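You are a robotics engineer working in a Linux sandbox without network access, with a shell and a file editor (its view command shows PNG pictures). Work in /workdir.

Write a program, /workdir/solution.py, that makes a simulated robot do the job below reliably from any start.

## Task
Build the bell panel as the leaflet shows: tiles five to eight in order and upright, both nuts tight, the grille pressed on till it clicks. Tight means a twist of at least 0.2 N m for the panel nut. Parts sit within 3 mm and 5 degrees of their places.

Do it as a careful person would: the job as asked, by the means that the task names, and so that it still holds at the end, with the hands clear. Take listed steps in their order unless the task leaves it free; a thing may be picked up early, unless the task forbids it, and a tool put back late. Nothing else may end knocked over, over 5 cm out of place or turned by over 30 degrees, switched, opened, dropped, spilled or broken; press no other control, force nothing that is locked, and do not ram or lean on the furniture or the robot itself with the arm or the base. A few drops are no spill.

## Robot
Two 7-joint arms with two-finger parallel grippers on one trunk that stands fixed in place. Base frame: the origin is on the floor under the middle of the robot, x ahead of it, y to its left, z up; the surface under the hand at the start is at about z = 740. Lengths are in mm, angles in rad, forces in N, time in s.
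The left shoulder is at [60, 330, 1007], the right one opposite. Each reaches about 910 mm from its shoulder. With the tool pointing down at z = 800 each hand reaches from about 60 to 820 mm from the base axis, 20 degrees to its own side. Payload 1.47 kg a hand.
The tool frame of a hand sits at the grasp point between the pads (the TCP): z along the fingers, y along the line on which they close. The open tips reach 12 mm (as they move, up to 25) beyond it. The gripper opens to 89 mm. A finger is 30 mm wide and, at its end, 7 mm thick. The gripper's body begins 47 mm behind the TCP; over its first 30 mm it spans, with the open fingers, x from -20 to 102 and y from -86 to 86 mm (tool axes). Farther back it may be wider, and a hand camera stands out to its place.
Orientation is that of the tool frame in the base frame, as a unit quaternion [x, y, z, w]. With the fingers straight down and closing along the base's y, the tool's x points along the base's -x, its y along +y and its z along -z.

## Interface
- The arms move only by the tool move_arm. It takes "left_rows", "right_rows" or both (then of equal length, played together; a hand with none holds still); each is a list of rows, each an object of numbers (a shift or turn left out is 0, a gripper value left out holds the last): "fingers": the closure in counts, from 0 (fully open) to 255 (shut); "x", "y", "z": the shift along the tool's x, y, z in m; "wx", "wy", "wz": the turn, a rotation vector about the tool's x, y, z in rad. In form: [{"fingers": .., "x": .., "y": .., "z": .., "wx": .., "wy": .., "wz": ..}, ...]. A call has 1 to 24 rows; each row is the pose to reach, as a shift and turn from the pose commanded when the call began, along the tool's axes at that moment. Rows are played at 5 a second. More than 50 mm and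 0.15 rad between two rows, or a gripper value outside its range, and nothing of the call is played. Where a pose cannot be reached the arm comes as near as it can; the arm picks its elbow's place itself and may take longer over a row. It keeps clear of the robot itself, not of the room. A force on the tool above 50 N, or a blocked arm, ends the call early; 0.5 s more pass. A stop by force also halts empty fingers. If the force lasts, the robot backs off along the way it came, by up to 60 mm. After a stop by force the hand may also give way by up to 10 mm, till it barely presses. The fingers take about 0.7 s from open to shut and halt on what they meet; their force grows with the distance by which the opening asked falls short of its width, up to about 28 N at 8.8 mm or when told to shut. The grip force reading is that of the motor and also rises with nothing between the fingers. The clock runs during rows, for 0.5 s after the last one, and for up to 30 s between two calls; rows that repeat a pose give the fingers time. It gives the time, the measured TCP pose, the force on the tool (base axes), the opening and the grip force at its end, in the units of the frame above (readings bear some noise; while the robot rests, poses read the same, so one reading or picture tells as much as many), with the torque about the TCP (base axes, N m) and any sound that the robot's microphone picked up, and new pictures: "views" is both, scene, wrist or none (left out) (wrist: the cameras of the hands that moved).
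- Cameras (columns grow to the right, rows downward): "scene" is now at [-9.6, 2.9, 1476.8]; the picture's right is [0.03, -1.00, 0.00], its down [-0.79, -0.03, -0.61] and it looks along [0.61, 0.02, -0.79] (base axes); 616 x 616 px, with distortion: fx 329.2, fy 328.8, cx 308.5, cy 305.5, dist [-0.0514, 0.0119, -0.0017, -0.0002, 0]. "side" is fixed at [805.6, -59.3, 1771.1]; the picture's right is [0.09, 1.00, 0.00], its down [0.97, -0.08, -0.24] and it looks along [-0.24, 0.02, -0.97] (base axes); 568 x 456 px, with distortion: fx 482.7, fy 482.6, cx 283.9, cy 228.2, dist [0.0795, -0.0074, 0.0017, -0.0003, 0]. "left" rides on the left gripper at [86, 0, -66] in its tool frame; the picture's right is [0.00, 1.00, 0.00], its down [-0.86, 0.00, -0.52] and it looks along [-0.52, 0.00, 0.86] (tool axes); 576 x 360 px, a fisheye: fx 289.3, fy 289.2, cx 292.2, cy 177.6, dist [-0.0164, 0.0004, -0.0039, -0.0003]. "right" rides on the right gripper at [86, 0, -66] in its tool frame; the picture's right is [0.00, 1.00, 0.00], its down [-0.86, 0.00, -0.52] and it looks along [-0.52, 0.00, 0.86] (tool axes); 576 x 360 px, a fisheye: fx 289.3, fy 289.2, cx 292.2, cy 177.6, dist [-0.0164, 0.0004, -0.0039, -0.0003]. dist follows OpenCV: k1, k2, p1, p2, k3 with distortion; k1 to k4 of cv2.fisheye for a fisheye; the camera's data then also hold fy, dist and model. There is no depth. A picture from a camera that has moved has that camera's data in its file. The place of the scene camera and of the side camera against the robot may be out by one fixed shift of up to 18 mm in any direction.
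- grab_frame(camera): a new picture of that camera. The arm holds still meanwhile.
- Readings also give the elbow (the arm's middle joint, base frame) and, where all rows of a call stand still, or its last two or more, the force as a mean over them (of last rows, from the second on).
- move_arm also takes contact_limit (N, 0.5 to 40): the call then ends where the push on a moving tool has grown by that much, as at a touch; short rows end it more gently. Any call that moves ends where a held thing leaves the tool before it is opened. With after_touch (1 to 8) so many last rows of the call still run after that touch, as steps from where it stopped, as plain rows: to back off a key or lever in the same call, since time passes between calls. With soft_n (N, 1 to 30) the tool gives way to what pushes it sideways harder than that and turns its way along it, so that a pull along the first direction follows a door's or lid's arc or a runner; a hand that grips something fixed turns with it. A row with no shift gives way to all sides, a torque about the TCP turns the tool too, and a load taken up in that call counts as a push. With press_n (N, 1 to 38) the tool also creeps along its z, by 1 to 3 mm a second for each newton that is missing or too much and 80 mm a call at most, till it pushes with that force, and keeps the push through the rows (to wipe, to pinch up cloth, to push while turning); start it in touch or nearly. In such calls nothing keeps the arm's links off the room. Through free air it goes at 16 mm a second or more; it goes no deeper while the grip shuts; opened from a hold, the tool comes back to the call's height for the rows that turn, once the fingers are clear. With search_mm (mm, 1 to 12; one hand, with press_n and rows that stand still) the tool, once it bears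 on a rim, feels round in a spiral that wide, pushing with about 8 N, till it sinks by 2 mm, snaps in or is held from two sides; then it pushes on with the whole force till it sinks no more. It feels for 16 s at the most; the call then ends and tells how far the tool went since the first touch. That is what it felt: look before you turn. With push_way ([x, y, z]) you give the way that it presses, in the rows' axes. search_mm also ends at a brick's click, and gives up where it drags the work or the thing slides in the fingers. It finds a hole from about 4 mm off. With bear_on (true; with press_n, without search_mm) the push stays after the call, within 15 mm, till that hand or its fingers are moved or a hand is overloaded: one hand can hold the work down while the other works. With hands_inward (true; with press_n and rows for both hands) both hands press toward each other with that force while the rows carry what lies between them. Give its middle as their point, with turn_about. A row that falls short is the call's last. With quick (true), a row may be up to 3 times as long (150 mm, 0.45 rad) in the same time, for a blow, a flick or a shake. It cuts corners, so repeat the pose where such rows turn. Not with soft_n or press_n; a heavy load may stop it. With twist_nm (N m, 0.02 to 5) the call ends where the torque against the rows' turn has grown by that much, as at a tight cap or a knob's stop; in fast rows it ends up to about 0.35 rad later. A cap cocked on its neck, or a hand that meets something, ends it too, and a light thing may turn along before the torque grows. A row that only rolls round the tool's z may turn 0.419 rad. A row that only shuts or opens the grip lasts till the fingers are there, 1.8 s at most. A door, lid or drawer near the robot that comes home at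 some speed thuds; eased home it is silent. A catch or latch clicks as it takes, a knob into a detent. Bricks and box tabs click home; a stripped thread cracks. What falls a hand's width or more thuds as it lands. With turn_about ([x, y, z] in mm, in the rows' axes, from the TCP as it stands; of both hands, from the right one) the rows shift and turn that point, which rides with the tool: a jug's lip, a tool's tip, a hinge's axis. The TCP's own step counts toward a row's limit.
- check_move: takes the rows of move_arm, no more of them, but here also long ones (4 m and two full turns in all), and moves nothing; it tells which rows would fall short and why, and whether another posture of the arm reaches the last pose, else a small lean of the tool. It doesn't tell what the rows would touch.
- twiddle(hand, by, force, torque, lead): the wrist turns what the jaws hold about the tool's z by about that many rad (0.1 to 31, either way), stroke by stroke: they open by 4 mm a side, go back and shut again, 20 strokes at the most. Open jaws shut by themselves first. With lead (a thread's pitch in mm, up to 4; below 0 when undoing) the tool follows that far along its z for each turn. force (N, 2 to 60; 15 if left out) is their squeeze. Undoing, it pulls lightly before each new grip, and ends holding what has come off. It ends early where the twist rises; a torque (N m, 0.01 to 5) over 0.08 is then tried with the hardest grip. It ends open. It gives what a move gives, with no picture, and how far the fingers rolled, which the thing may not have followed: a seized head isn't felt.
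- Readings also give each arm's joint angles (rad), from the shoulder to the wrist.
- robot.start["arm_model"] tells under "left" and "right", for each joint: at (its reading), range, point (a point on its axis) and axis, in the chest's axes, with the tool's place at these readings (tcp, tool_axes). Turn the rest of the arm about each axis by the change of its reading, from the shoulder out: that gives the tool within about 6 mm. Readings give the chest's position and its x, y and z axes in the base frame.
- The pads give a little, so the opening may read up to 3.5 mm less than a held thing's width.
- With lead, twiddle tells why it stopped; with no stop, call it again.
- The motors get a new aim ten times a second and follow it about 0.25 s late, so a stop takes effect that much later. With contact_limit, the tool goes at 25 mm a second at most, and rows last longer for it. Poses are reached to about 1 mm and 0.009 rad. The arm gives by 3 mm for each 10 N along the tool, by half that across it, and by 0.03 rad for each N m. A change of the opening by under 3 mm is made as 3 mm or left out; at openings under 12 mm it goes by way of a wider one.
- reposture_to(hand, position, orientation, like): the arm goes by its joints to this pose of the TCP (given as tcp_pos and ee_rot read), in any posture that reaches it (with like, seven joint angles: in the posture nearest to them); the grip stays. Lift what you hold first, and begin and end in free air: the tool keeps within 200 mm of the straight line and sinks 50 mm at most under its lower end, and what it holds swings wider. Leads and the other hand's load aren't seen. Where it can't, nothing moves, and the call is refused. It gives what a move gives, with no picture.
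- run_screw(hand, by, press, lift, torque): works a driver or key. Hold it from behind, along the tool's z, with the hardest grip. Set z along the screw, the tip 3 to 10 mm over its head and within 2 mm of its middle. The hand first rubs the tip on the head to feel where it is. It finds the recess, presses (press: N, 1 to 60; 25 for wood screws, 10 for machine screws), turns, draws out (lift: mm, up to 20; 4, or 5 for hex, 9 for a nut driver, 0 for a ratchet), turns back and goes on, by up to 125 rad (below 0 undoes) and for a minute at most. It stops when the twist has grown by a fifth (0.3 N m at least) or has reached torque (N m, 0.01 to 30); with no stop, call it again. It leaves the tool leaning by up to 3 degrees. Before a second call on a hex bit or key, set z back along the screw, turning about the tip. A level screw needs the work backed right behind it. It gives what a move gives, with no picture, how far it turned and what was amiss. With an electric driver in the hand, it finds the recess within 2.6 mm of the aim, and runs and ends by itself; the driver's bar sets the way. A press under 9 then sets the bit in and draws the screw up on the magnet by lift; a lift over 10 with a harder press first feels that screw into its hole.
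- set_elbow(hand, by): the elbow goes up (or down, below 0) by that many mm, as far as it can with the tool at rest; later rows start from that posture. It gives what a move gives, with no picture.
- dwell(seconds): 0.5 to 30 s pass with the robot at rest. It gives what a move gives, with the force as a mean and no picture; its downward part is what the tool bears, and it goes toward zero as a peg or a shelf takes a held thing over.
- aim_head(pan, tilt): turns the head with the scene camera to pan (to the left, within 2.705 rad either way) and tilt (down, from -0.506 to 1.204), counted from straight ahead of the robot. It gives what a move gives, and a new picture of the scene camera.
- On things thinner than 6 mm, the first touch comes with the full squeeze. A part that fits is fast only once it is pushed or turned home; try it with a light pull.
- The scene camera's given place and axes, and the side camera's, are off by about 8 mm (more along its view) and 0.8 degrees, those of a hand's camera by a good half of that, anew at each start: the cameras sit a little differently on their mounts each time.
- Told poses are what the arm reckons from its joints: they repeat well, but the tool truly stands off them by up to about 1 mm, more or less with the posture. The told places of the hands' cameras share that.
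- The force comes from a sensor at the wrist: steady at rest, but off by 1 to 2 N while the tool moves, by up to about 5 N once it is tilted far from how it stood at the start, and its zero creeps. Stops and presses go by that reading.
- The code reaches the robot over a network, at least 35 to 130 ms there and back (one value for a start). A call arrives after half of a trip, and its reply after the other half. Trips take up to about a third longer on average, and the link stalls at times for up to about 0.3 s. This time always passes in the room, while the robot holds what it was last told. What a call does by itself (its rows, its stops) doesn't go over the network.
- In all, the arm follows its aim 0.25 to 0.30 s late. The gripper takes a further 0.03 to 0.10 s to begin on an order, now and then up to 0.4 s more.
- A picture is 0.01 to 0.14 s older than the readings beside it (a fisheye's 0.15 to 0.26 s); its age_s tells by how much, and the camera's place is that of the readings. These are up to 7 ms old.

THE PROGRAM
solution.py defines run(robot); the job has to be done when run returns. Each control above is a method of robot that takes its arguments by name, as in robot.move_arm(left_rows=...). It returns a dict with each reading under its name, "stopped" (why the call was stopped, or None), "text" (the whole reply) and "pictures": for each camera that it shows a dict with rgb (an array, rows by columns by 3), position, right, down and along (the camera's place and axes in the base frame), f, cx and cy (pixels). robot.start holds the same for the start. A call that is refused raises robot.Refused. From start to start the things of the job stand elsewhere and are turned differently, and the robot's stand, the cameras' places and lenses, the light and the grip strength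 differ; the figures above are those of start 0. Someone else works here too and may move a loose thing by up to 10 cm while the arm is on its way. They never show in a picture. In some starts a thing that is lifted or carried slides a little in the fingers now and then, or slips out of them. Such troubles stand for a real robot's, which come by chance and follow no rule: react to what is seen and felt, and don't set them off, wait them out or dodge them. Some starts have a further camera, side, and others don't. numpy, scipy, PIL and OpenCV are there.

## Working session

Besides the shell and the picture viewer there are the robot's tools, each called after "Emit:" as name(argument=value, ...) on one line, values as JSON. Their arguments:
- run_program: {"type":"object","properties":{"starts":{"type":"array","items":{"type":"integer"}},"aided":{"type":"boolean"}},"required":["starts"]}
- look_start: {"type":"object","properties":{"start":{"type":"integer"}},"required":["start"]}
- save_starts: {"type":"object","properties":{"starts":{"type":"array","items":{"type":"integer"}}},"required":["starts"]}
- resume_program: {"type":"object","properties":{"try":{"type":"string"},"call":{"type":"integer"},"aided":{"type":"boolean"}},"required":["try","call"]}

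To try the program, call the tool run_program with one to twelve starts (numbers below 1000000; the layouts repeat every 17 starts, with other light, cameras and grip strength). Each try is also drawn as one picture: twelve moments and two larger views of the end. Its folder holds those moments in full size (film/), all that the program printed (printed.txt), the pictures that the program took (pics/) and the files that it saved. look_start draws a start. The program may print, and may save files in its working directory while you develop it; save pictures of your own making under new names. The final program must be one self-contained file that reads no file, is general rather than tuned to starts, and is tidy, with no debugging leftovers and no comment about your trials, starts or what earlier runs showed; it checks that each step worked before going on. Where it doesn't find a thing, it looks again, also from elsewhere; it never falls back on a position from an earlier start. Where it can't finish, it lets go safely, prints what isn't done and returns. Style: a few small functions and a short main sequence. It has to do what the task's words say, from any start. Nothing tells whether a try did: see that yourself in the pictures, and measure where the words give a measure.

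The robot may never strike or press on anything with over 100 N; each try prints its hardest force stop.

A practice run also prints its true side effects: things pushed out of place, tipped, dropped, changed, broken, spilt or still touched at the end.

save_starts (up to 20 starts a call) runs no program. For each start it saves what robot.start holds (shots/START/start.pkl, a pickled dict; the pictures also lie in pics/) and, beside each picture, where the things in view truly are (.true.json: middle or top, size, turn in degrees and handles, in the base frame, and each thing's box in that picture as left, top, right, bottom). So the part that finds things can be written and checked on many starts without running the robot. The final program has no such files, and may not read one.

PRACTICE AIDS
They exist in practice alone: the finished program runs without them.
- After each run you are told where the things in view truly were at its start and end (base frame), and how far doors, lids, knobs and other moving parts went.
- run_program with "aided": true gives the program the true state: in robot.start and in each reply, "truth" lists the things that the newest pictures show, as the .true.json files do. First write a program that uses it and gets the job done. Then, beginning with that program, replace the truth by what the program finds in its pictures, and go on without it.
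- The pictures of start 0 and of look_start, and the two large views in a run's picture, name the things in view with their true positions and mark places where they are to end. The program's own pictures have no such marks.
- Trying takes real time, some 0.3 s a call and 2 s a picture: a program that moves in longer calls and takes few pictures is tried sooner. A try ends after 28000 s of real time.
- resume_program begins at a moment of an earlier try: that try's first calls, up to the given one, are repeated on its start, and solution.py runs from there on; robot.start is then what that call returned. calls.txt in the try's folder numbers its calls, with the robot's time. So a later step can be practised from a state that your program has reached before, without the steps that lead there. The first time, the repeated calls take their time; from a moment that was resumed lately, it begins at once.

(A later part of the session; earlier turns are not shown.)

View /tmp/n.png

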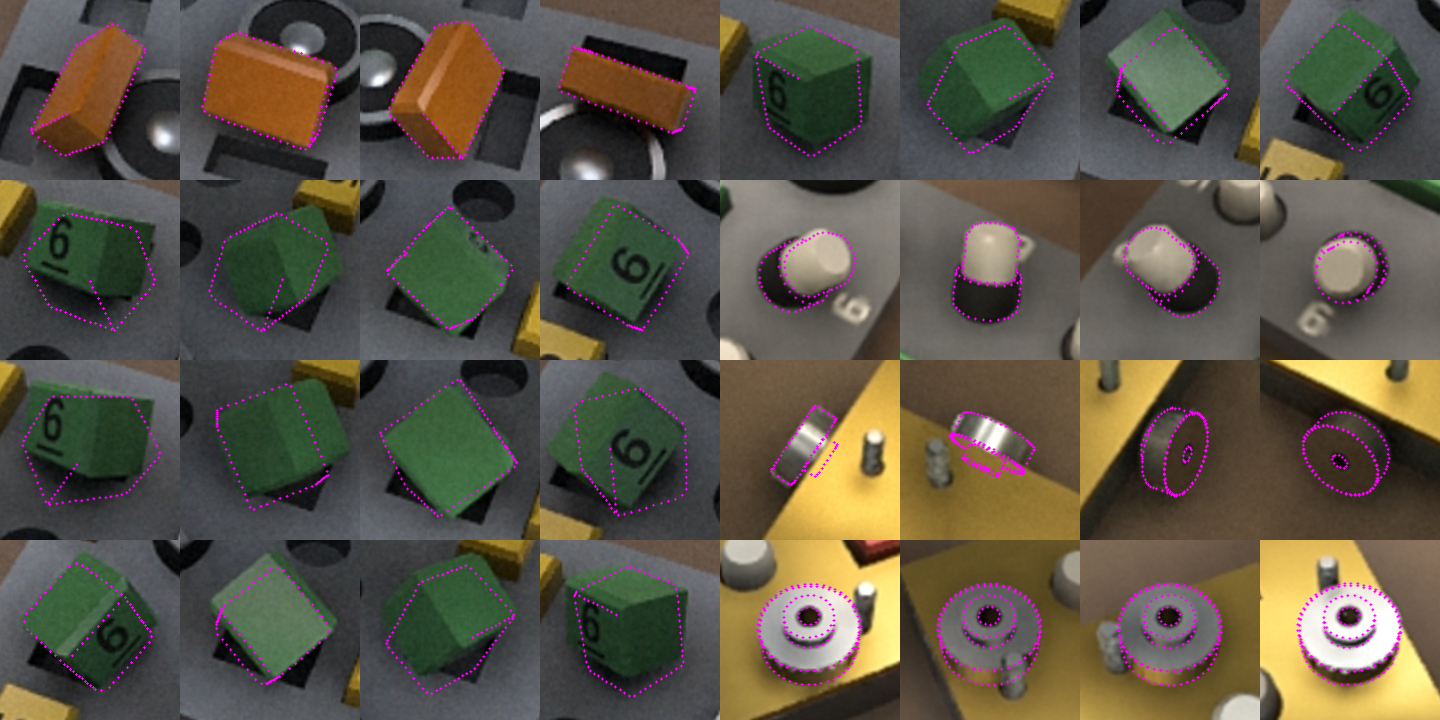

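```bash
cd /workdir && wc -l dev/bell.py && sed -n 1,330p dev/bell.py
```

```text
1477 dev/bell.py
"""Builds the bell panel: speaker, lamp, tiles, buttons, face plate, nuts and grille, in the leaflet's order.

Each part is found by fitting its edges to pictures of the wrist cameras. A part that has fallen over, or
that the right arm for its place cannot reach, is first stood up on a free spot of the board.
Lengths are in mm; poses are 4 x 4 matrices in the base frame.
"""
import functools
import itertools

import cv2
import numpy as np
from numpy.linalg import inv, norm
from scipy.spatial.transform import Rotation

X, Y, Z = np.eye(3)
TABLE, BOARD, BATTENS, CASE = 740.0, 752.0, 760.0, 776.0
ABOVE_ALL = 810.0


# ---------------------------------------------------------------- poses

def pose(place=(0, 0, 0), turn=(0, 0, 0)):
    """A 4 x 4 pose from a place and a rotation vector or matrix."""
    result = np.eye(4)
    turn = np.asarray(turn, float)
    result[:3, :3] = turn if turn.ndim == 2 else cv2.Rodrigues(turn)[0]
    result[:3, 3] = place
    return result


def turned(axis, degrees):
    return pose(turn=np.radians(degrees) * np.asarray(axis, float))


def pointing_down(place, way):
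    """A tool pose with the fingers straight down, turned about the vertical by so many degrees."""
    return pose(place) @ turned(Z, way) @ turned(Y, 180)


def raised(frame, by):
    return pose((0, 0, by)) @ frame


def apply(frame, points):
    return points @ frame[:3, :3].T + frame[:3, 3]


def rotvec(frame):
    return Rotation.from_matrix(frame[:3, :3]).as_rotvec()


def unit(v):
    return v / (norm(v, axis=-1, keepdims=True) + 1e-9)


def tilt(frame):
    return np.degrees(np.arccos(np.clip(frame[2, 2], -1, 1)))


def bearing(way):
    return np.degrees(np.arctan2(way[1], way[0]))


def heading(frame):
    return bearing(frame[:, 0])


def ramp(value, low, high):
    return np.clip((value - low) / (high - low), 0, 1)


def grid(*axes):
    return np.stack(np.meshgrid(*axes, indexing="ij"), -1).reshape(-1, len(axes))


# ---------------------------------------------------------------- shapes

def ring(z, a, b=None, at=(0, 0)):
    """The corners of a circle of radius a, or of a rectangle of half sides a and b."""
    if b is None:
        angle = np.linspace(0, 2 * np.pi, 12 if a < 5 else 24 if a < 15 else 48, endpoint=False)
        return np.c_[at[0] + a * np.cos(angle), at[1] + a * np.sin(angle), 0 * angle + z]
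    return np.array([[at[0] + i * a, at[1] + j * b, z] for i, j in ((1, 1), (-1, 1), (-1, -1), (1, -1))], float)


class Shape:
    """Convex pieces (paint, rings from the bottom up), with rings and dabs of paint on faces that look up or down."""

    def __init__(self, *pieces, top=None, marks=(), dabs=(), step=2.0):
        self.step, self.solids, edges, skin = step, [], [], []
        self.pieces = [np.vstack(rings) for _, rings in pieces]
        self.corners, self.paints = np.vstack(self.pieces), {paint for paint, _ in pieces}
        self.round = len(pieces[0][1][0]) > 4
        for paint, rings in pieces:
            r = np.array(rings)
            ahead = np.roll(r, -1, 1)
            sides = unit(np.cross(ahead[:-1] - r[:-1], r[1:] - r[:-1]))
            faces = np.concatenate([0 * r[:1] - Z, sides, 0 * r[:1] + Z])
            normals = faces.reshape(-1, 3)
            planes = np.c_[normals, (normals * np.concatenate([r[:1], r]).reshape(-1, 3)).sum(1)]
            self.solids.append(np.unique(planes.round(3), axis=0))
            edges += zip(*(v.reshape(-1, 3) for v in (r, ahead, faces[:-1], faces[1:])))
            edges += zip(*(v.reshape(-1, 3) for v in (r[:-1], r[1:], sides, np.roll(sides, 1, 1))))
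            hubs = 0 * r + r.mean(1, keepdims=True)
            loops = np.concatenate([hubs[:1], r, hubs[-1:]])
            for low, high, face in zip(loops[:-1], loops[1:], faces):
                for *quad, normal in zip(low, np.roll(low, -1, 0), high, np.roll(high, -1, 0), face):
                    coat = PAINTS.index(top if top and normal[2] > 0.99 else paint)
                    skin += [(*point, *normal, area, coat) for point, area in self.patches(*quad)]
        for mark, way in marks:
            edges += [(a, b, way * Z, 0 * Z) for a, b in zip(mark, np.roll(mark, -1, 0))]
        self.skin = np.array(skin + [(0, 0, z, 0, 0, way, 1, PAINTS.index(paint)) for paint, z, way in dabs])
        self.edges = np.array([(a + u * (b - a), (b - a) / len(self.cuts(a, b)), n, m)
                               for a, b, n, m in edges for u in self.cuts(a, b)])

    def cuts(self, a, b, coarse=1):
        count = max(1, round(norm(b - a) / self.step / coarse))
        return (np.arange(count) + 0.5) / count

    def patches(self, a, b, c, d):
        """Cuts the face between the sides ab and cd into small patches; gives their middles and areas."""
        rows = self.cuts((a + b) / 2, (c + d) / 2, 2)
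        for left, right in ((a + u * (c - a), b + u * (d - b)) for u in rows):
            spots = self.cuts(left, right, 2)
            area = norm(right - left) * norm(c + d - a - b) / 2 / len(spots) / len(rows)
            yield from ((left + v * (right - left), area) for v in spots)

    def depth(self, points, way, inset=0.0):
        """How far from each point, along its way, the shape ends; 0 where the way misses it."""
        result = np.zeros(len(points))
        for planes in self.solids:
            rate = way @ planes[:, :3].T + 1e-9
            length = (planes[:, 3] - inset - points @ planes[:, :3].T) / rate
            leave = np.where(rate > 0, length, np.inf).min(1)
            result = np.maximum(result, np.where(leave > np.where(rate < 0, length, -np.inf).max(1), leave, 0))
        return result

    def inside(self, frame, points):
        """How deep each point lies in the shape at this pose; below 0 for those outside."""
        points = apply(inv(frame), points)
        return np.max([(planes[:, 3] - points @ planes[:, :3].T).min(1) for planes in self.solids], axis=0)

    def hides(self, points, eye):
        return self.depth(points, unit(eye - points), 0.3) > 0

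    def seen_edges(self, eye):
        """Points and steps of the outline and of the sharp creases that eye sees."""
        point, stride, n, m = self.edges.transpose(1, 0, 2)
        way = unit(eye - point)
        a, b = (way * n).sum(1), (way * m).sum(1)
        keep = (a * b < 0) | (((n * m).sum(1) < 0.3) & (np.maximum(a, b) > 0.1))
        keep[keep] = ~self.hides(point[keep], eye)
        return point[keep], stride[keep]

    def seen_skin(self, eye):
        """Points, seen areas and paints of the faces that eye sees."""
        facing = (unit(eye - self.skin[:, :3]) * self.skin[:, 3:6]).sum(1)
        keep = facing > 0.3
        keep[keep] = ~self.hides(self.skin[keep, :3], eye)
        return self.skin[keep, :3], self.skin[keep, 6] * facing[keep], self.skin[keep, 7].astype(int)


PAINTS = ["yellow", "green", "blue", "red", "orange", "black", "grey", "white", "metal", "hole", "brass", "brown"]


def paint_maps(rgb):
    """How much each pixel looks like each paint; rgb is scaled so that the table is white."""
    hue, colour, value = cv2.split(cv2.cvtColor(rgb, cv2.COLOR_RGB2HSV))

    def tone(middle, width):
        return 1 - ramp(np.abs((hue - middle + 180) % 360 - 180), width, width + 6)

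    def dip(width):
        return ramp(cv2.morphologyEx(np.log(value + 0.1), cv2.MORPH_BLACKHAT, np.ones((width, width))), 0.1, 0.45)

    plain = 1 - ramp(colour, 0.13, 0.24)
    cool = np.maximum(plain, tone(215, 60) * (1 - ramp(colour, 0.25, 0.35)))
    maps = [tone(49, 6) * ramp(colour, 0.35, 0.55), tone(132, 22) * ramp(colour, 0.2, 0.3),
            tone(213, 12) * ramp(colour, 0.28, 0.4), tone(3, 9) * ramp(colour, 0.28, 0.42),
            tone(26, 9) * np.maximum(ramp(colour, 0.52, 0.7), ramp(colour, 0.15, 0.3) * ramp(value, 0.8, 1)),
            np.maximum(1 - ramp(value, 0.22, 0.36), dip(7) * (1 - ramp(value, 0.4, 0.55))),
            cool * ramp(value, 0.12, 0.2) * (1 - ramp(value, 0.45, 0.62)),
            plain * ramp(value, 0.35, 0.5), 0.45 + 0.4 * cool, dip(21),
            np.maximum(tone(44, 10) * ramp(colour, 0.3, 0.5), ramp(value, 1.1, 1.3)),
            tone(25, 12) * ramp(colour, 0.12, 0.2) * (1 - ramp(colour, 0.42, 0.5))]
    return np.array(maps, np.float32)


def block(paint, a, b, bevel):
    return Shape((paint, [ring(-11.5, a - 1.2, b - 1.2), ring(-10, a, b), ring(9.5, a, b),
                          ring(11.5, a - bevel, b - bevel)]))


PARTS = {"lamp": 1, "5": 1, "6": 1, "7": 1, "8": 1, "grille": 1, "speaker": 1, "button": 4, "nut": 2}
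TILES, TILE_X, STUD_X = ("5", "6", "7", "8"), (-90, -52, 52, 90), (-122, 122)
SHAPES = {
    "speaker": Shape(("black", [ring(-11, 18.8), ring(-9.5, 20), ring(11, 20)]),
                     top="metal", marks=[(ring(11, 16.6), 1)]),
    "lamp": block("orange", 16, 6, 1.5),
    "5": block("yellow", 13, 10, 1.5), "6": block("green", 13, 10, 1.5),
    "7": block("blue", 13, 10, 1.5), "8": block("red", 13, 10, 1.5),
    "button": Shape(("black", [ring(-13, 8.8), ring(-11.5, 10), ring(-1.5, 10)]),
                    ("white", [ring(-1.5, 8), ring(10, 8), ring(13, 6.2)])),
    "nut": Shape(("metal", [ring(-1.5, 13.2), ring(6.5, 13.2)]), ("metal", [ring(-6.5, 6.5), ring(-1.5, 6.5)]),
                 marks=[(ring(6.5, 13.5), 1), (ring(6.5, 2.6), 1), (ring(-2, 13.5), -1), (ring(-6.5, 2.8), -1)] * 2,
                 dabs=[("hole", 6.5, 1), ("hole", -6.5, -1)]),
    "grille": Shape(("grey", [ring(-6, 28), ring(4.2, 28), ring(6, 25)]), marks=[(ring(-6, 25), -1)]),
    "plate": Shape(("brass", [ring(-4, 137, 50), ring(0, 137, 50)]),
                   ("brass", [ring(0, 24.5, at=(0, -6)), ring(12, 24.5, at=(0, -6))]), step=5,
                   marks=[(ring(12, 21, at=(0, -6)), 1), (ring(0, 17.2, 7.2, (0, 36)), 1)]
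                   + [(ring(0, 14.2, 11.2, (x, 20)), 1) for x in TILE_X]
                   + [(ring(0, 9, at=(x, -22)), 1) for x in TILE_X]),
    "case": Shape(("metal", [ring(-24, 137, 50), ring(0, 137, 50)]), step=5,
                  marks=[(ring(0, 20.6, at=(0, -6)), 1), (ring(0, 16.6, 6.6, (0, 36)), 1)]
                  + [(ring(0, 13.6, 10.6, (x, 20)), 1) for x in TILE_X]
                  + [(ring(0, 10.6, at=(x, -22)), 1) for x in TILE_X]),
    "board": Shape(("brown", [ring(-12, 160, 350), ring(0, 160, 350)]), step=20),
}


# ---------------------------------------------------------------- pictures

def tip_reach(opening):
    """How far the finger tips reach beyond the TCP."""
    return np.interp(opening, [0, 26, 37, 51, 68, 89], [25, 25.2, 24.4, 22.9, 19.4, 12.1])


class Camera:
    """What is learnt about a wrist camera: how it truly sits, and what it makes of white."""

    def __init__(self):
        self.mount, self.white = np.eye(4), np.full(3, 180, np.float32)


class View:
    """A wrist picture and the place from which it was taken."""

    def __init__(self, picture, camera, tool, opening):
        self.picture, self.camera, self.tool, self.maps = picture, camera, tool, {}
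        self.told = pose(picture["position"], np.array([picture[k] for k in ("right", "down", "along")]).T)
        self.rgb = cv2.GaussianBlur(picture["rgb"], (0, 0), 0.7)
        self.log = np.log(cv2.GaussianBlur(picture["rgb"].astype(np.float32), (0, 0), 0.7) + 20)
        self.open = np.zeros(self.rgb.shape[:2], np.uint8)
        self.open[2:-2, 2:-2] = 1
        half, tip = opening / 2, tip_reach(opening)
        for side in (-1, 1):
            for corners in (grid((-17, 17), (half - 1, half + 12), (tip - 40, tip + 1)),
                            np.r_[grid((-22, 22), (half, half + 24), (tip - 36,)), grid((-22, 22), (10, 86), (-47,))]):
                outline = self.project(apply(tool, corners * (1, side, 1))).astype(np.int32)
                cv2.fillConvexPoly(self.open, cv2.convexHull(outline), 0)
        rows, columns = np.indices(self.open.shape)
        self.open[np.hypot(columns - picture["cx"], rows - picture["cy"]) > 1.03 * picture["f"]] = 0

    @property
    def pose(self):
        return self.told @ self.camera.mount

    def project(self, points, frame=None):
        """The pixels of points in the base frame."""
        frame, p = self.pose if frame is None else frame, self.picture
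        local = ((points - frame[:3, 3]) @ frame[:3, :3]).astype(np.float32)
        radius = np.hypot(local[..., 0], local[..., 1]) + 1e-6
        angle = np.arctan2(radius, local[..., 2])
        angle *= np.polyval(np.float32([*p["dist"][::-1], 1]), np.minimum(angle * angle, 2))
        offset = local[..., :2] * (angle / radius)[..., None]
        return offset * np.float32([p["f"], p["fy"]]) + np.float32([p["cx"], p["cy"]])

    def index(self, pixels):
        (height, width), whole = self.open.shape, (pixels + 0.5).astype(int)
        return whole[..., 1].clip(0, height - 1), whole[..., 0].clip(0, width - 1)

    def sample(self, image, pixels):
        return cv2.remap(image, pixels.astype(np.float32), None, cv2.INTER_CUBIC, borderMode=cv2.BORDER_REPLICATE)

    def paints(self):
        """For each paint, how much each pixel looks like it, from -50 to 50."""
        if "paint" not in self.maps:
            self.maps["paint"] = np.int8(100 * self.open * (paint_maps(self.rgb / self.camera.white) - 0.5))
        return self.maps["paint"]

    def edge_maps(self, slack):
        """For eight directions, whether such an edge passes within slack pixels of each pixel."""
        if slack not in self.maps:
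            gx, gy = (cv2.Sobel(self.log, -1, *d, scale=1 / 8) for d in ((1, 0), (0, 1)))
            xx, xy, yy = (gx * gx).sum(2), (gx * gy).sum(2), (gy * gy).sum(2)
            size = np.sqrt(xx + yy)
            ridge = cv2.morphologyEx(size, cv2.MORPH_TOPHAT, np.ones((7, 7)))
            strength = ramp(ridge, 0.008, 0.04) * (size > 0.8 * cv2.dilate(size, np.ones((3, 3))))
            disc = cv2.getStructuringElement(cv2.MORPH_ELLIPSE, (2 * slack + 1,) * 2)
            maps = []
            for c, s in zip(np.cos(np.arange(8) * np.pi / 8), np.sin(np.arange(8) * np.pi / 8)):
                share = (s * s * xx - 2 * c * s * xy + c * c * yy) / (xx + yy + 1e-9)
                near = cv2.dilate((strength * share ** 4).astype(np.float32), disc)
                maps.append(np.int8(100 * self.open * (cv2.GaussianBlur(near, (0, 0), 0.7 * slack) - 0.35)))
            self.maps[slack] = np.array(maps)
        return self.maps[slack]

    def unhidden(self, points, covers):
        """Which points none of the covers, each a shape and its pose, hides."""
        keep = np.ones(len(points), bool)
        for cover, where in covers:
            keep &= ~cover.hides(apply(inv(where), points), apply(inv(where), self.pose[:3, 3]))
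        return keep

    def edges_of(self, shape, frame, covers=()):
        """The edge points of a shape that this view shows, their pixels and their steps in pixels."""
        points, strides = shape.seen_edges(apply(inv(frame), self.pose[:3, 3]))
        keep = self.unhidden(apply(frame, points), covers)
        points, strides = points[keep], strides[keep]
        pixels = self.project(apply(frame, points))
        return points, pixels, self.project(apply(frame, points + strides)) - pixels

    def nearest_edges(self, pixels, strides, reach):
        """For each pixel, the normal, the way along it to the likeliest edge, and that edge's strength."""
        along = unit(strides)
        normal = along[:, ::-1] * (-1, 1)
        way = np.arange(-reach - 3, reach + 3.1, 0.5)
        line = pixels[:, None] + way[:, None] * normal[:, None]
        profile = sum(self.sample(self.log, line + k * along[:, None]) for k in (-1.5, 0, 1.5)) / 3
        slope = norm(profile[:, 2:] - profile[:, :-2], axis=2)
        a, b, c = slope[:, 4:-6], slope[:, 5:-5], slope[:, 6:-4]
        ridge = (b - np.minimum(slope[:, :-10], slope[:, 10:])) * (b >= a) * (b >= c)
        way = way[6:-6] + 0.25 * np.clip((a - c) / np.minimum(a - 2 * b + c, -1e-6), -1, 1)
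        best = np.arange(len(pixels)), (ramp(ridge, 0.006, 0.08) ** 0.7 * np.exp(-(way / reach) ** 2)).argmax(1)
        return normal, way[best], ramp(ridge[best], 0.008, 0.035) * self.open[self.index(pixels)]


# ---------------------------------------------------------------- fitting shapes to pictures

FREE = (8, 8, 8, 0.3, 0.3, 0.3)
```

```bash
cd /workdir && sed -n 330,760p dev/bell.py
```

```text
FREE = (8, 8, 8, 0.3, 0.3, 0.3)
FLAT = (8, 8, 1e-3, 1e-5, 1e-5, 0.3)
LEVEL = (2, 2, 1, 1e-5, 1e-5, 0.02)
IN_GRIP = (1, 0.1, 1, 0.003, 0.05, 0.003)
IN_SEAT = (1, 1, 1, 0.01, 0.01, 0.03)
MOUNT = (3, 3, 6, 0.01, 0.01, 0.01)
SURE, LIKELY, POSSIBLE = 0.62, 0.5, 0.38


def scan(views, shape, frames, radius, covers=()):
    """Shifts each pose about within a radius; gives each one's best place, the likeliest first."""
    scale = np.mean([v.picture["f"] / norm(v.pose[:3, 3] - frames[0][:3, 3]) for v in views])
    slack = 3 if radius > 40 else 2 if scale > 1.3 else 1
    steps = np.linspace(-radius, radius, 1 + 2 * int(np.ceil(radius * scale / (slack + 2))))
    shifts, found = grid(steps, steps, [0]), []
    for frame in frames:
        score = np.zeros(len(shifts))
        for view in views:
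            points, _, strides = view.edges_of(shape, frame, covers)
            pick = slice(None, None, max(1, len(points) // 40))
            lengths = norm(strides[pick], axis=1)
            bins = np.round(np.arctan2(strides[pick, 1], strides[pick, 0]) * 8 / np.pi).astype(int) % 8
            pixels = view.project(apply(frame, points[pick]) + shifts[:, None])
            score += view.edge_maps(slack)[(bins, *view.index(pixels))] @ lengths / (100 * lengths.sum() + 1e-6)
            points, areas, paints = shape.seen_skin(apply(inv(frame), view.pose[:3, 3]))
            pick = slice(None, None, max(1, len(points) // 30))
            pixels = view.project(apply(frame, points[pick]) + shifts[:, None])
            score += view.paints()[(paints[pick], *view.index(pixels))] @ areas[pick] / (200 * areas[pick].sum() + 1e-6)
        found.append((score.max(), pose(shifts[score.argmax()]) @ frame))
    return [frame for _, frame in sorted(found, key=lambda f: -f[0])]


def refine(views, shape, frame, give=FREE, covers=(), axes=np.eye(3), reach=4, with_mount=False):
    """Moves a pose till the shape's edges lie on those seen; give says how freely, along and about the axes.

    With with_mount, the mount of the views' camera is corrected as well."""
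    spread = np.array(give + (MOUNT if with_mount else ()))
    probes = np.diag(([0.2] * 3 + [0.002] * 3) * (len(spread) // 6))
    total = np.zeros(len(spread))

    def moved(change):
        return pose(frame[:3, 3] + axes @ change[:3], pose(turn=axes @ change[3:6])[:3, :3] @ frame[:3, :3])

    def mount(view, change):
        return view.camera.mount @ pose(change[6:9], change[9:]) if with_mount else view.camera.mount

    for within in [r for r in (8, 6, 4, 3, 2, 1.5, 1.5) if r <= reach]:
        rows, gaps, weights = [np.zeros((0, len(spread)))], [[]], [[]]
        for view in views:
            points, pixels, strides = view.edges_of(shape, frame, covers)
            if len(points):
                normal, gap, strength = view.nearest_edges(pixels, strides, within)
                shifts = [view.project(apply(moved(d), points), view.told @ mount(view, d)) - pixels for d in probes]
                rows.append((np.array(shifts) * normal).sum(2).T / probes.diagonal() * spread)
                gaps.append(gap)
                weights.append(strength * np.minimum(norm(strides, axis=1) / 4, 1))
        rows, gaps, weights = np.vstack(rows), np.concatenate(gaps), np.concatenate(weights)
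        step = np.zeros(len(spread))
        for scale in within / np.array([1, 2, 3, 3]):
            weighted = rows.T * (weights / (1 + ((gaps - rows @ step) / scale) ** 2))
            step = np.linalg.solve(weighted @ rows + np.eye(len(spread)), weighted @ gaps - total)
        total += step
        frame, views[0].camera.mount = moved(step * spread), mount(views[0], step * spread)
    return frame


class Fit:
    """A pose of a thing, with the shares of its edges and of its least fitting paint that the views bear out."""

    def __init__(self, views, kind, frame, covers=()):
        self.kind, self.pose, self.place = kind, frame, frame[:3, 3]
        met, length, whole, painted = 0, 1e-6, 1e-6, np.zeros((2, len(PAINTS)))
        for view in views:
            points, pixels, strides = view.edges_of(SHAPES[kind], frame, covers)
            if len(points):
                _, gap, strength = view.nearest_edges(pixels, strides, 2)
                lengths = norm(strides, axis=1) * view.open[view.index(pixels)]
                met += lengths @ (strength * np.exp(-(gap / 1.1) ** 2))
                length, whole = length + lengths.sum(), whole + norm(strides, axis=1).sum()
                points, areas, paints = SHAPES[kind].seen_skin(apply(inv(frame), view.pose[:3, 3]))
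                index = view.index(view.project(apply(frame, points)))
                areas = areas * view.open[index] * view.unhidden(apply(frame, points), covers)
                shares = view.paints()[(paints, *index)] / 100
                painted += [np.bincount(paints, weights, len(PAINTS)) for weights in (areas * shares, areas)]
        self.edges = met / length * (length > 0.15 * whole)
        self.paint = min((0.5 + share / area for share, area in painted.T if area > 0), default=0)
        self.quality = self.edges * ramp(self.paint, 0.15, 0.6)
        self.merit = (self.edges - 0.3) * length ** 0.7 * np.sqrt(self.paint)


def calibrate(camera, far, close, case):
    """Finds how a camera truly sits from far and close views of the case, and gives the case's pose."""
    shape, results = SHAPES["case"], []
    for shift in (0 * Z, 9 * Z, -9 * Z, 5 * X, -5 * X, 5 * Y, -5 * Y, 16 * Z, -16 * Z):
        camera.mount = pose(shift)
        frame = scan(far, shape, [case @ turned(Z, way) for way in range(-3, 4)], 16)[0]
        for views in (far, far + close, far + close):
            frame = refine(views, shape, frame, FLAT, reach=8, with_mount=True)
        results.append((Fit(close, "case", frame).edges, camera.mount, frame))
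        if results[-1][0] > 0.75:
            break
    _, camera.mount, case = max(results, key=lambda result: result[0])
    return case


def attitudes(kind, leaning):
    """The ways in which a part can rest, also leaning on something if asked for, each at several headings."""
    if kind == "plate":
        return ([turned(Z, way) for way in range(0, 360, 8)]
                + [turned(Z, way) @ turned(X, lean) for way in range(-106, -73, 8) for lean in (-26, -13, 13, 26)])
    if not SHAPES[kind].round:
        leans = [turned(axis, lean) for axis in (X, Y) for lean in (90,) + leaning * (25, 45, 65, -25, -45, -65)]
        return [turned(Z, way) @ lean for lean in [np.eye(4)] + leans for way in range(0, 180, 15)]
    leans = {"button": (97,), "nut": (33, 90), "speaker": (15, 30, 90), "grille": (12, 24, 90)}[kind]
    leans += leaning * (20, 45, 68, 115, 138, 160)
    return [np.eye(4), turned(X, 180)] + [turned(Z, way) @ turned(X, lean) for lean in leans
                                          for way in range(0, 360, 20 if 45 < lean < 135 else 30)]


def resting(kind, attitude, spot=(0, 0), level=0):
    """The pose in which a part in this attitude rests on a level at a spot."""
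    return pose((*spot[:2], level - apply(attitude, SHAPES[kind].corners)[:, 2].min())) @ attitude


def digit_evidence(views, kind, frame):
    """How far the views speak for (above 0) or against a tile's digit standing upright on its top at this pose."""
    drawn = np.full((200, 180), 255, np.uint8)
    cv2.putText(drawn, kind, (44, 134), cv2.FONT_HERSHEY_SIMPLEX, 4.6, 0, 19)
    cv2.rectangle(drawn, (37, 158), (143, 170), 0, -1)
    drawn = cv2.GaussianBlur(cv2.resize(drawn, (45, 50), interpolation=cv2.INTER_AREA), (0, 0), 1.2)[5:-4, 5:-5]
    face = grid(np.arange(9, -9.7, -0.4), np.arange(-8, 8.1, 0.4), [11.5])[:, (1, 0, 2)]
    face = apply(frame, face).reshape(47, 41, 3)
    total, weights = np.zeros((47, 41), np.float32), 1e-6
    for view in views:
        pixels = view.project(face)
        facing = unit(view.pose[:3, 3] - face[23, 20]) @ frame[:3, 2]
        weight = max(0, facing - 0.15) * view.open[view.index(pixels)].min()
        patch = view.sample(view.rgb, pixels).max(2)
        total += np.float32(weight * patch / (np.percentile(patch, 75) + 1))
        weights += weight
    match = cv2.matchTemplate(total, drawn.astype(np.float32), cv2.TM_CCOEFF_NORMED).max()
    return (match * ramp(total[10:-10, 10:-10].std() / weights, 0, 0.06) - 0.4) * ramp(weights, 0, 0.4)


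def flips(frame):
    """The poses in which a block fills the same room."""
    return [frame, frame @ turned(Z, 180), frame @ turned(X, 180), frame @ turned(Y, 180)]


def unexplained(view, shape, frame, corner, size=88):
    """What is left of a square of the view after taking away a convex shape whose faces are smoothly shaded."""
    pixels = np.int32(8 * (view.project(apply(frame, shape.corners)) - corner + 0.5))
    planes = [plane for plane in shape.solids[0] if plane[:3] @ apply(inv(frame), view.pose[:3, 3]) > plane[3]]
    drawing = np.full((8 * size, 8 * size), 255, np.uint8)
    for i, plane in enumerate(planes):
        cv2.fillConvexPoly(drawing, cv2.convexHull(pixels[shape.corners @ plane[:3] > plane[3] - 0.1]), i)
    faces = [cv2.resize(255 * np.uint8(drawing == i), (size, size), interpolation=cv2.INTER_AREA)
             for i in range(len(planes))]
    faces = cv2.GaussianBlur(np.dstack(faces) / 255, (0, 0), 0.6)
    seen = cv2.getRectSubPix(view.picture["rgb"], (size, size), (corner + (size - 1) / 2).tolist())
    cover = faces.sum(2, keepdims=True) * np.ones(3)
    clear = np.exp(-30 * cv2.blur(cover, (3, 3)))
    own = seen - (1 - cover) * cv2.GaussianBlur(seen * clear, (0, 0), 1.5) / cv2.GaussianBlur(clear, (0, 0), 1.5)
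    own = (own - cover * own.sum((0, 1)) / cover.sum((0, 1))).reshape(-1, 3)
    slopes = grid([1], *[np.linspace(-0.5, 0.5, size)] * 2)
    basis = np.hstack([faces.reshape(size * size, -1) * slope[:, None] for slope in slopes.T])
    shades = np.linalg.solve(basis.T @ basis + 0.1 * np.eye(basis.shape[1]), basis.T @ own)
    return (own - basis @ shades).ravel() * (1 - clear).ravel()


def shading_misfit(views, shape, frame):
    """How badly the faces of a convex shape explain the views, at the best pose close to this one."""
    corners = [np.round(view.project(frame[:3, 3])) - 44 for view in views]

    def gaps(change):
        moved = frame @ pose(change[:3], change[3:] / 15)
        return np.concatenate([unexplained(view, shape, moved, corner) for view, corner in zip(views, corners)])

    change = np.zeros(6)
    for _ in range(4):
        rates = 2 * np.array([gaps(change + probe) - gaps(change - probe) for probe in np.eye(6) / 4]).T
        change -= np.clip(1.3 * np.linalg.lstsq(rates, gaps(change), rcond=None)[0], -0.6, 0.6)
    return np.log(gaps(change).var() + 1e-6)


def lamp_pose(bench, views, lamp):
    """The lamp's top has the wider bevel. In doubt it is up, or off the board's edge, or as the hand left it."""
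    outward = apply(inv(bench.board), lamp.place) / (160, 350, 1e9)
    likely = Z + bench.board[:3, :3] @ np.where(np.abs(outward) > 0.97, np.sign(outward), 0) + bench.last_top
    return min(flips(lamp.pose)[::2], key=lambda f: shading_misfit(views, SHAPES["lamp"], f) - f[:3, 2] @ likely / 40)


def locate(bench, views, kind, spot, radius, leaning=False):
    """The best fit of a part that rests on the bench within a radius of a spot."""
    if not views:
        return Fit([], kind, pose(spot))
    shape, covers = SHAPES[kind], bench.covers()
    levels = [BOARD, BATTENS, CASE, CASE + 14] if kind == "plate" else bench.levels(spot)
    frames = [resting(kind, attitude, spot, level) for attitude in attitudes(kind, leaning) for level in levels]
    frames = [f for f in scan(views, shape, frames, radius, covers) if bench.buried(kind, f) < 0.3] or frames
    firsts = np.unique(np.round([frame[2, :3] for frame in frames], 1) + 0, axis=0, return_index=True)[1]
    frames = [refine(views, shape, frame, FREE, covers, reach=8 if kind == "plate" else 4)
              for i, frame in enumerate(frames) if i < 4 or i in firsts]
    fits = [Fit(views, kind, frame, covers) for frame in frames if bench.buried(kind, frame) < 0.12]
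    for fit in fits:
        if kind in TILES:
            evidence, fit.pose = max(((digit_evidence(views, kind, f), f) for f in flips(fit.pose)), key=lambda e: e[0])
            fit.merit *= 1 + evidence
        elif tilt(fit.pose) < 10 and np.abs(fit.place[2] + shape.corners[:, 2].min() - levels).min() < 3:
            fit.merit *= 1.15
    best = max(fits, key=lambda fit: fit.merit, default=Fit([], kind, pose(spot)))
    for level in levels:
        frame = resting(kind, turned(Z, heading(best.pose)), best.place, level)
        if tilt(best.pose) < (1.5 if kind == "plate" else 10) and abs(frame[2, 3] - best.place[2]) < 3:
            flat = Fit(views, kind, refine(views, shape, frame, FLAT, covers), covers)
            return flat if flat.edges > best.edges - 0.12 else best
    return best


def striking_spots(views, points, masks):
    """For each kind of part, those of a grid of points that stand out in its paints, the strongest first."""
    total, weights = 0, 1e-3
    for view, mask in zip(views, masks):
        index = view.index(view.project(points))
        flat = cv2.blur(view.log[index], (2, 2))
        odd = np.array([[norm(cv2.morphologyEx(flat, way, np.ones(line)), axis=2) for line in ((1, 45), (45, 1))]
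                        for way in (cv2.MORPH_TOPHAT, cv2.MORPH_BLACKHAT)]).min(1).max(0)
        odd = cv2.morphologyEx(ramp(odd, 0.15, 0.6) * mask, cv2.MORPH_OPEN, np.ones((3, 3)))
        weight = view.open[index] * (0.1 + 0.9 * mask) * (300 / norm(points - view.pose[:3, 3], axis=2)) ** 4
        total = total + weight * odd * (view.paints()[(slice(None), *index)] / 100 + 0.5)
        weights = weights + weight
    spots = {}
    for kind in PARTS:
        own = [np.float32(total[PAINTS.index(paint)] / weights) for paint in SHAPES[kind].paints]
        score = np.prod([cv2.GaussianBlur(m, (0, 0), SHAPES[kind].corners.max() / 4) for m in own], 0) ** (1 / len(own))
        peaks = (score == cv2.dilate(score, np.ones((15, 15)))) & (score > 0.03)
        spots[kind] = points[peaks][np.argsort(-score[peaks])]
    return spots


# ---------------------------------------------------------------- arms

OPEN, NOTHING = 89.0, np.zeros((0, 3))


class Stuck(Exception):
    """The job cannot go on."""


@functools.lru_cache(None)
def hand_points(opening):
    """Points on the outside of a hand, in its tool frame; those of its body stand a little proud."""
    half, tip = opening / 2, tip_reach(opening)
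    across, body = np.linspace(-15, 15, 7), np.linspace(-1, 1, 15)
    finger = np.vstack([grid(across, (half, half + 4, half + 7.5), (tip,)),
                        grid(across, (half, half + 12), (tip - 9, tip - 22)),
                        grid(across * 1.4, (half, half + 14, half + 28), (tip - 36, tip - 50))])
    wide = 70 + opening / 5
    box = np.vstack([grid(np.linspace(-23, 25, 5), wide * body, (-44, -77)),
                     grid(np.linspace(25, 105, 8), 40 * body, (-44, -77, -100))])
    return np.vstack([finger, finger * (1, -1, 1), box] + [ring(z, 49) for z in (-77, -100, -125, -150)])


def hovering(tool, opening, load=NOTHING):
    """The pose straight above this one in which the hand and its load are clear of all on the board."""
    return raised(tool, max(0, ABOVE_ALL - apply(tool, np.vstack([hand_points(round(opening)), load]))[:, 2].min()))


class Arm:
    """One arm: its readings, its kinematics and its plain moves."""

    def __init__(self, robot, side, bench):
        self.robot, self.side, self.bench, self.sign = robot, side, bench, 1 if side == "left" else -1
        self.model = {key: np.array(value) for key, value in robot.start["arm_model"][side].items()}
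        self.chest = np.array(robot.start["chest position"])
        self.shoulder = self.chest + self.model["point"][0]
        self.camera, self.case, self.resting = Camera(), None, None
        self.clicked, self.load, self.failures = False, NOTHING, []
        self.note(robot.start)

    @property
    def other(self):
        return self.bench.arms[self.sign > 0]

    def note(self, reply, aim=None):
        """Takes in a reply; aim is the commanded pose, which rows count from, if the arm got there."""
        side = self.side
        self.tool = pose(reply[side + "_tcp_pos"], Rotation.from_quat(reply[side + "_ee_rot"]).as_matrix())
        self.joints, self.opening = np.array(reply[side + "_joint angles"]), reply[side + "_opening"]
        self.stopped = reply.get("stopped") or ""
        if "left the tool" in self.stopped:
            self.load = NOTHING
        self.clicked |= any(sound in str(reply.get("heard")) for sound in ("snap", "click"))
        self.arrived = aim is not None and not self.stopped and norm(aim[:3, 3] - self.tool[:3, 3]) < 2.5
        self.aim = aim if self.arrived else self.tool
        return reply

    def chain(self, joints):
        """The tool's pose, and a point and the axis of each joint, at these joint angles."""
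        frame, points, axes = pose(self.chest), [], []
        for axis, point, angle in zip(self.model["axis"], self.model["point"], joints - self.model["at"]):
            points.append(apply(frame, point))
            axes.append(frame[:3, :3] @ axis)
            turn = cv2.Rodrigues(axis * angle)[0]
            frame = frame @ pose(point - turn @ point, turn)
        return frame @ pose(self.model["tcp"], self.model["tool_axes"].T), np.array(points), np.array(axes)

    def posture(self, tool):
        """Joint angles for a tool pose, with the elbow straight up and clear of limits; None if there are none."""
        wrist = apply(tool, -247 * Z) - self.shoulder
        if not 230 < norm(wrist) < 740 or wrist[0] < 90:
            return None
        roll = (bearing(tool[:, 1]) - bearing(wrist) + 270) % 360 - 180
        joints = np.radians([-self.sign * bearing(wrist), 6, 0, 115, 0, 52, self.sign * roll])
        for _ in range(30):
            now, points, axes = self.chain(joints)
            error = np.r_[(tool - now)[:3, 3] / 200, rotvec(tool @ inv(now))]
            if norm(error) < 2e-3:
                joints[6] = (joints[6] + np.pi) % (2 * np.pi) - np.pi
                low, high = self.model["range"].T
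                easy = joints[3] > 0.55 and abs(joints[4]) < 2.3 and abs(joints[5]) > 0.15
                return joints if easy and np.all((low + 0.15 < joints) & (joints < high - 0.15)) else None
            rates = np.c_[np.cross(axes, now[:3, 3] - points) / 200, axes].T * (1, 1, 0, 1, 1, 1, 1)
            step = rates.T @ np.linalg.solve(rates @ rates.T + 1e-3 * np.eye(6), error)
            joints += step * min(1, 0.5 / np.abs(step).max())
        return None

    def balls(self, joints, whole=False):
        """Middles and radii of balls that cover the whole arm with its column, or else from its elbow on."""
        tool, points, _ = self.chain(joints)
        middles = np.vstack([points[0] - np.outer((210, 140, 70), Z), np.linspace(points[0], points[2], 4),
                             np.linspace(points[3], points[4], 6), apply(tool, np.outer((-270, -210, -150, -70), Z))])
        radii = np.array([70, 70, 80, 95, 90, 75, 65, 65, 65, 60, 60, 60, 80, 55, 52, 52, 100])
        return (middles, radii) if whole else (middles[7:], radii[7:])

    def play(self, rows, aim=None, **options):
        return self.note(self.robot.move_arm(**{self.side + "_rows": rows}, **options), aim)

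    def move(self, goal, pace=40, **options):
        """Moves in a straight line, at pace mm a row; tells whether it got there."""
        for _ in range(3):
            change = inv(self.aim) @ goal
            way = np.r_[change[:3, 3] / 1000, rotvec(change)]
            count = int(np.clip(np.ceil(max(norm(way[:3]) * 1000 / pace, norm(way[3:]) / 0.1)), 1, 23))
            rows = np.outer([*np.arange(1, count + 1) / count, 1], way).tolist()
            self.play([dict(zip(("x", "y", "z", "wx", "wy", "wz"), row)) for row in rows], goal, **options)
            if self.arrived or self.stopped:
                break
        return self.arrived

    def feel(self, goal, limit=4):
        """Moves slowly toward a pose till something is touched; gives the height left to go."""
        self.move(goal, pace=4, contact_limit=limit)
        return self.tool[2, 3] - goal[2, 3]

    def swing(self, goal, joints):
        """Goes to a pose by the joints; tells whether it got there."""
        try:
            self.note(self.robot.reposture_to(hand=self.side, position=goal[:3, 3].tolist(), like=joints.tolist(),
                                              orientation=Rotation.from_matrix(goal[:3, :3]).as_quat().tolist()), goal)
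        except self.robot.Refused:
            return False
        return not self.stopped and (self.arrived or self.move(goal))

    def grip(self, opening):
        counts = np.interp(opening, [0, 8.1, 18.9, 36.8, 54.1, 72, 88.8], [255, 230, 200, 150, 100, 50, 0])
        self.play([{"fingers": int(round(counts))}] * 4, self.aim)

    def look(self):
        reply = self.play([{"z": 0.0}], self.aim, views="wrist")
        return View(reply["pictures"][self.side], self.camera, self.tool, self.opening)


# ---------------------------------------------------------------- the leaflet's steps and the bench

class Step:
    """A part and its seat in the case's frame. It meets its hole entry mm above the seat; within slack it is in."""

    def __init__(self, kind, seat, entry=12, slack=5):
        self.kind, self.seat, self.entry, self.slack = kind, pose(seat), entry, slack
        self.name = "tile " + kind if kind in TILES else kind

    def seats(self):
        """The poses in the case's frame that count as seated."""
        step = 15 if SHAPES[self.kind].round else 180 if self.kind == "lamp" else 360
        return [self.seat @ turned(Z, way) for way in range(0, 360, step)]

    def met_by(self, frame):
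        """Whether a part at this pose in the case's frame is in its seat, or only needs making fast."""
        off = (frame - self.seat)[:3, 3]
        return (norm(off[:2]) < 3 and -3 < off[2] < (self.slack + 2 if self.kind in ("nut", "grille") else 2.5)
                and min(norm(rotvec(inv(seat) @ frame)) for seat in self.seats()) < 0.2)


POCKETS = ([Step("speaker", (0, -6, -1)), Step("lamp", (0, 36, -0.5))]
           + [Step(digit, (x, 20, -0.5)) for digit, x in zip(TILES, TILE_X)]
           + [Step("button", (x, -22, 1)) for x in TILE_X])
PLATE_STEP = Step("plate", (0, 0, 4), entry=21, slack=3)
STEPS = (POCKETS + [PLATE_STEP] + [Step("nut", (x, 0, 10.5), entry=17, slack=9.5) for x in STUD_X]
         + [Step("grille", (0, -6, 14), entry=8, slack=4)])
CASE_ON_BOARD = pose((55, 0, CASE - BOARD)) @ turned(Z, -90)
PLATE_ON_BOARD = pose((-95, 0, BATTENS + 4 - BOARD)) @ turned(Z, -90)
TABLE_FRONT, LEFT_WALL, LETTER_BOXES, LEAFLET = -208, 560, -570, 205


class Bench:
    """The arms, and where things are. The table's edge, the walls and the leaflet are reckoned from the board."""

    def __init__(self, robot):
        self.arms = [Arm(robot, "left", self), Arm(robot, "right", self)]
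        self.board = self.case = self.plate = None
        self.loose, self.fitted, self.ruled_out, self.hopeless, self.misses, self.last_top = [], [], [], [], 0, Z

    def nearest_arms(self, spot):
        return sorted(self.arms, key=lambda arm: norm((spot - arm.shoulder)[:2]))

    def steps_left(self):
        return [step for step in STEPS if step not in self.fitted]

    def seat(self, step):
        return (self.case @ step.seat)[:3, 3]

    def missing(self, kind):
        return max(0, PARTS[kind] - sum(thing.kind == kind for thing in self.fitted + self.loose))

    def forget(self, part):
        self.loose = [other for other in self.loose if other is not part]

    def covers(self):
        """The big things that hide others."""
        plate = [(SHAPES["plate"], self.case @ PLATE_STEP.seat)] if PLATE_STEP in self.fitted else []
```

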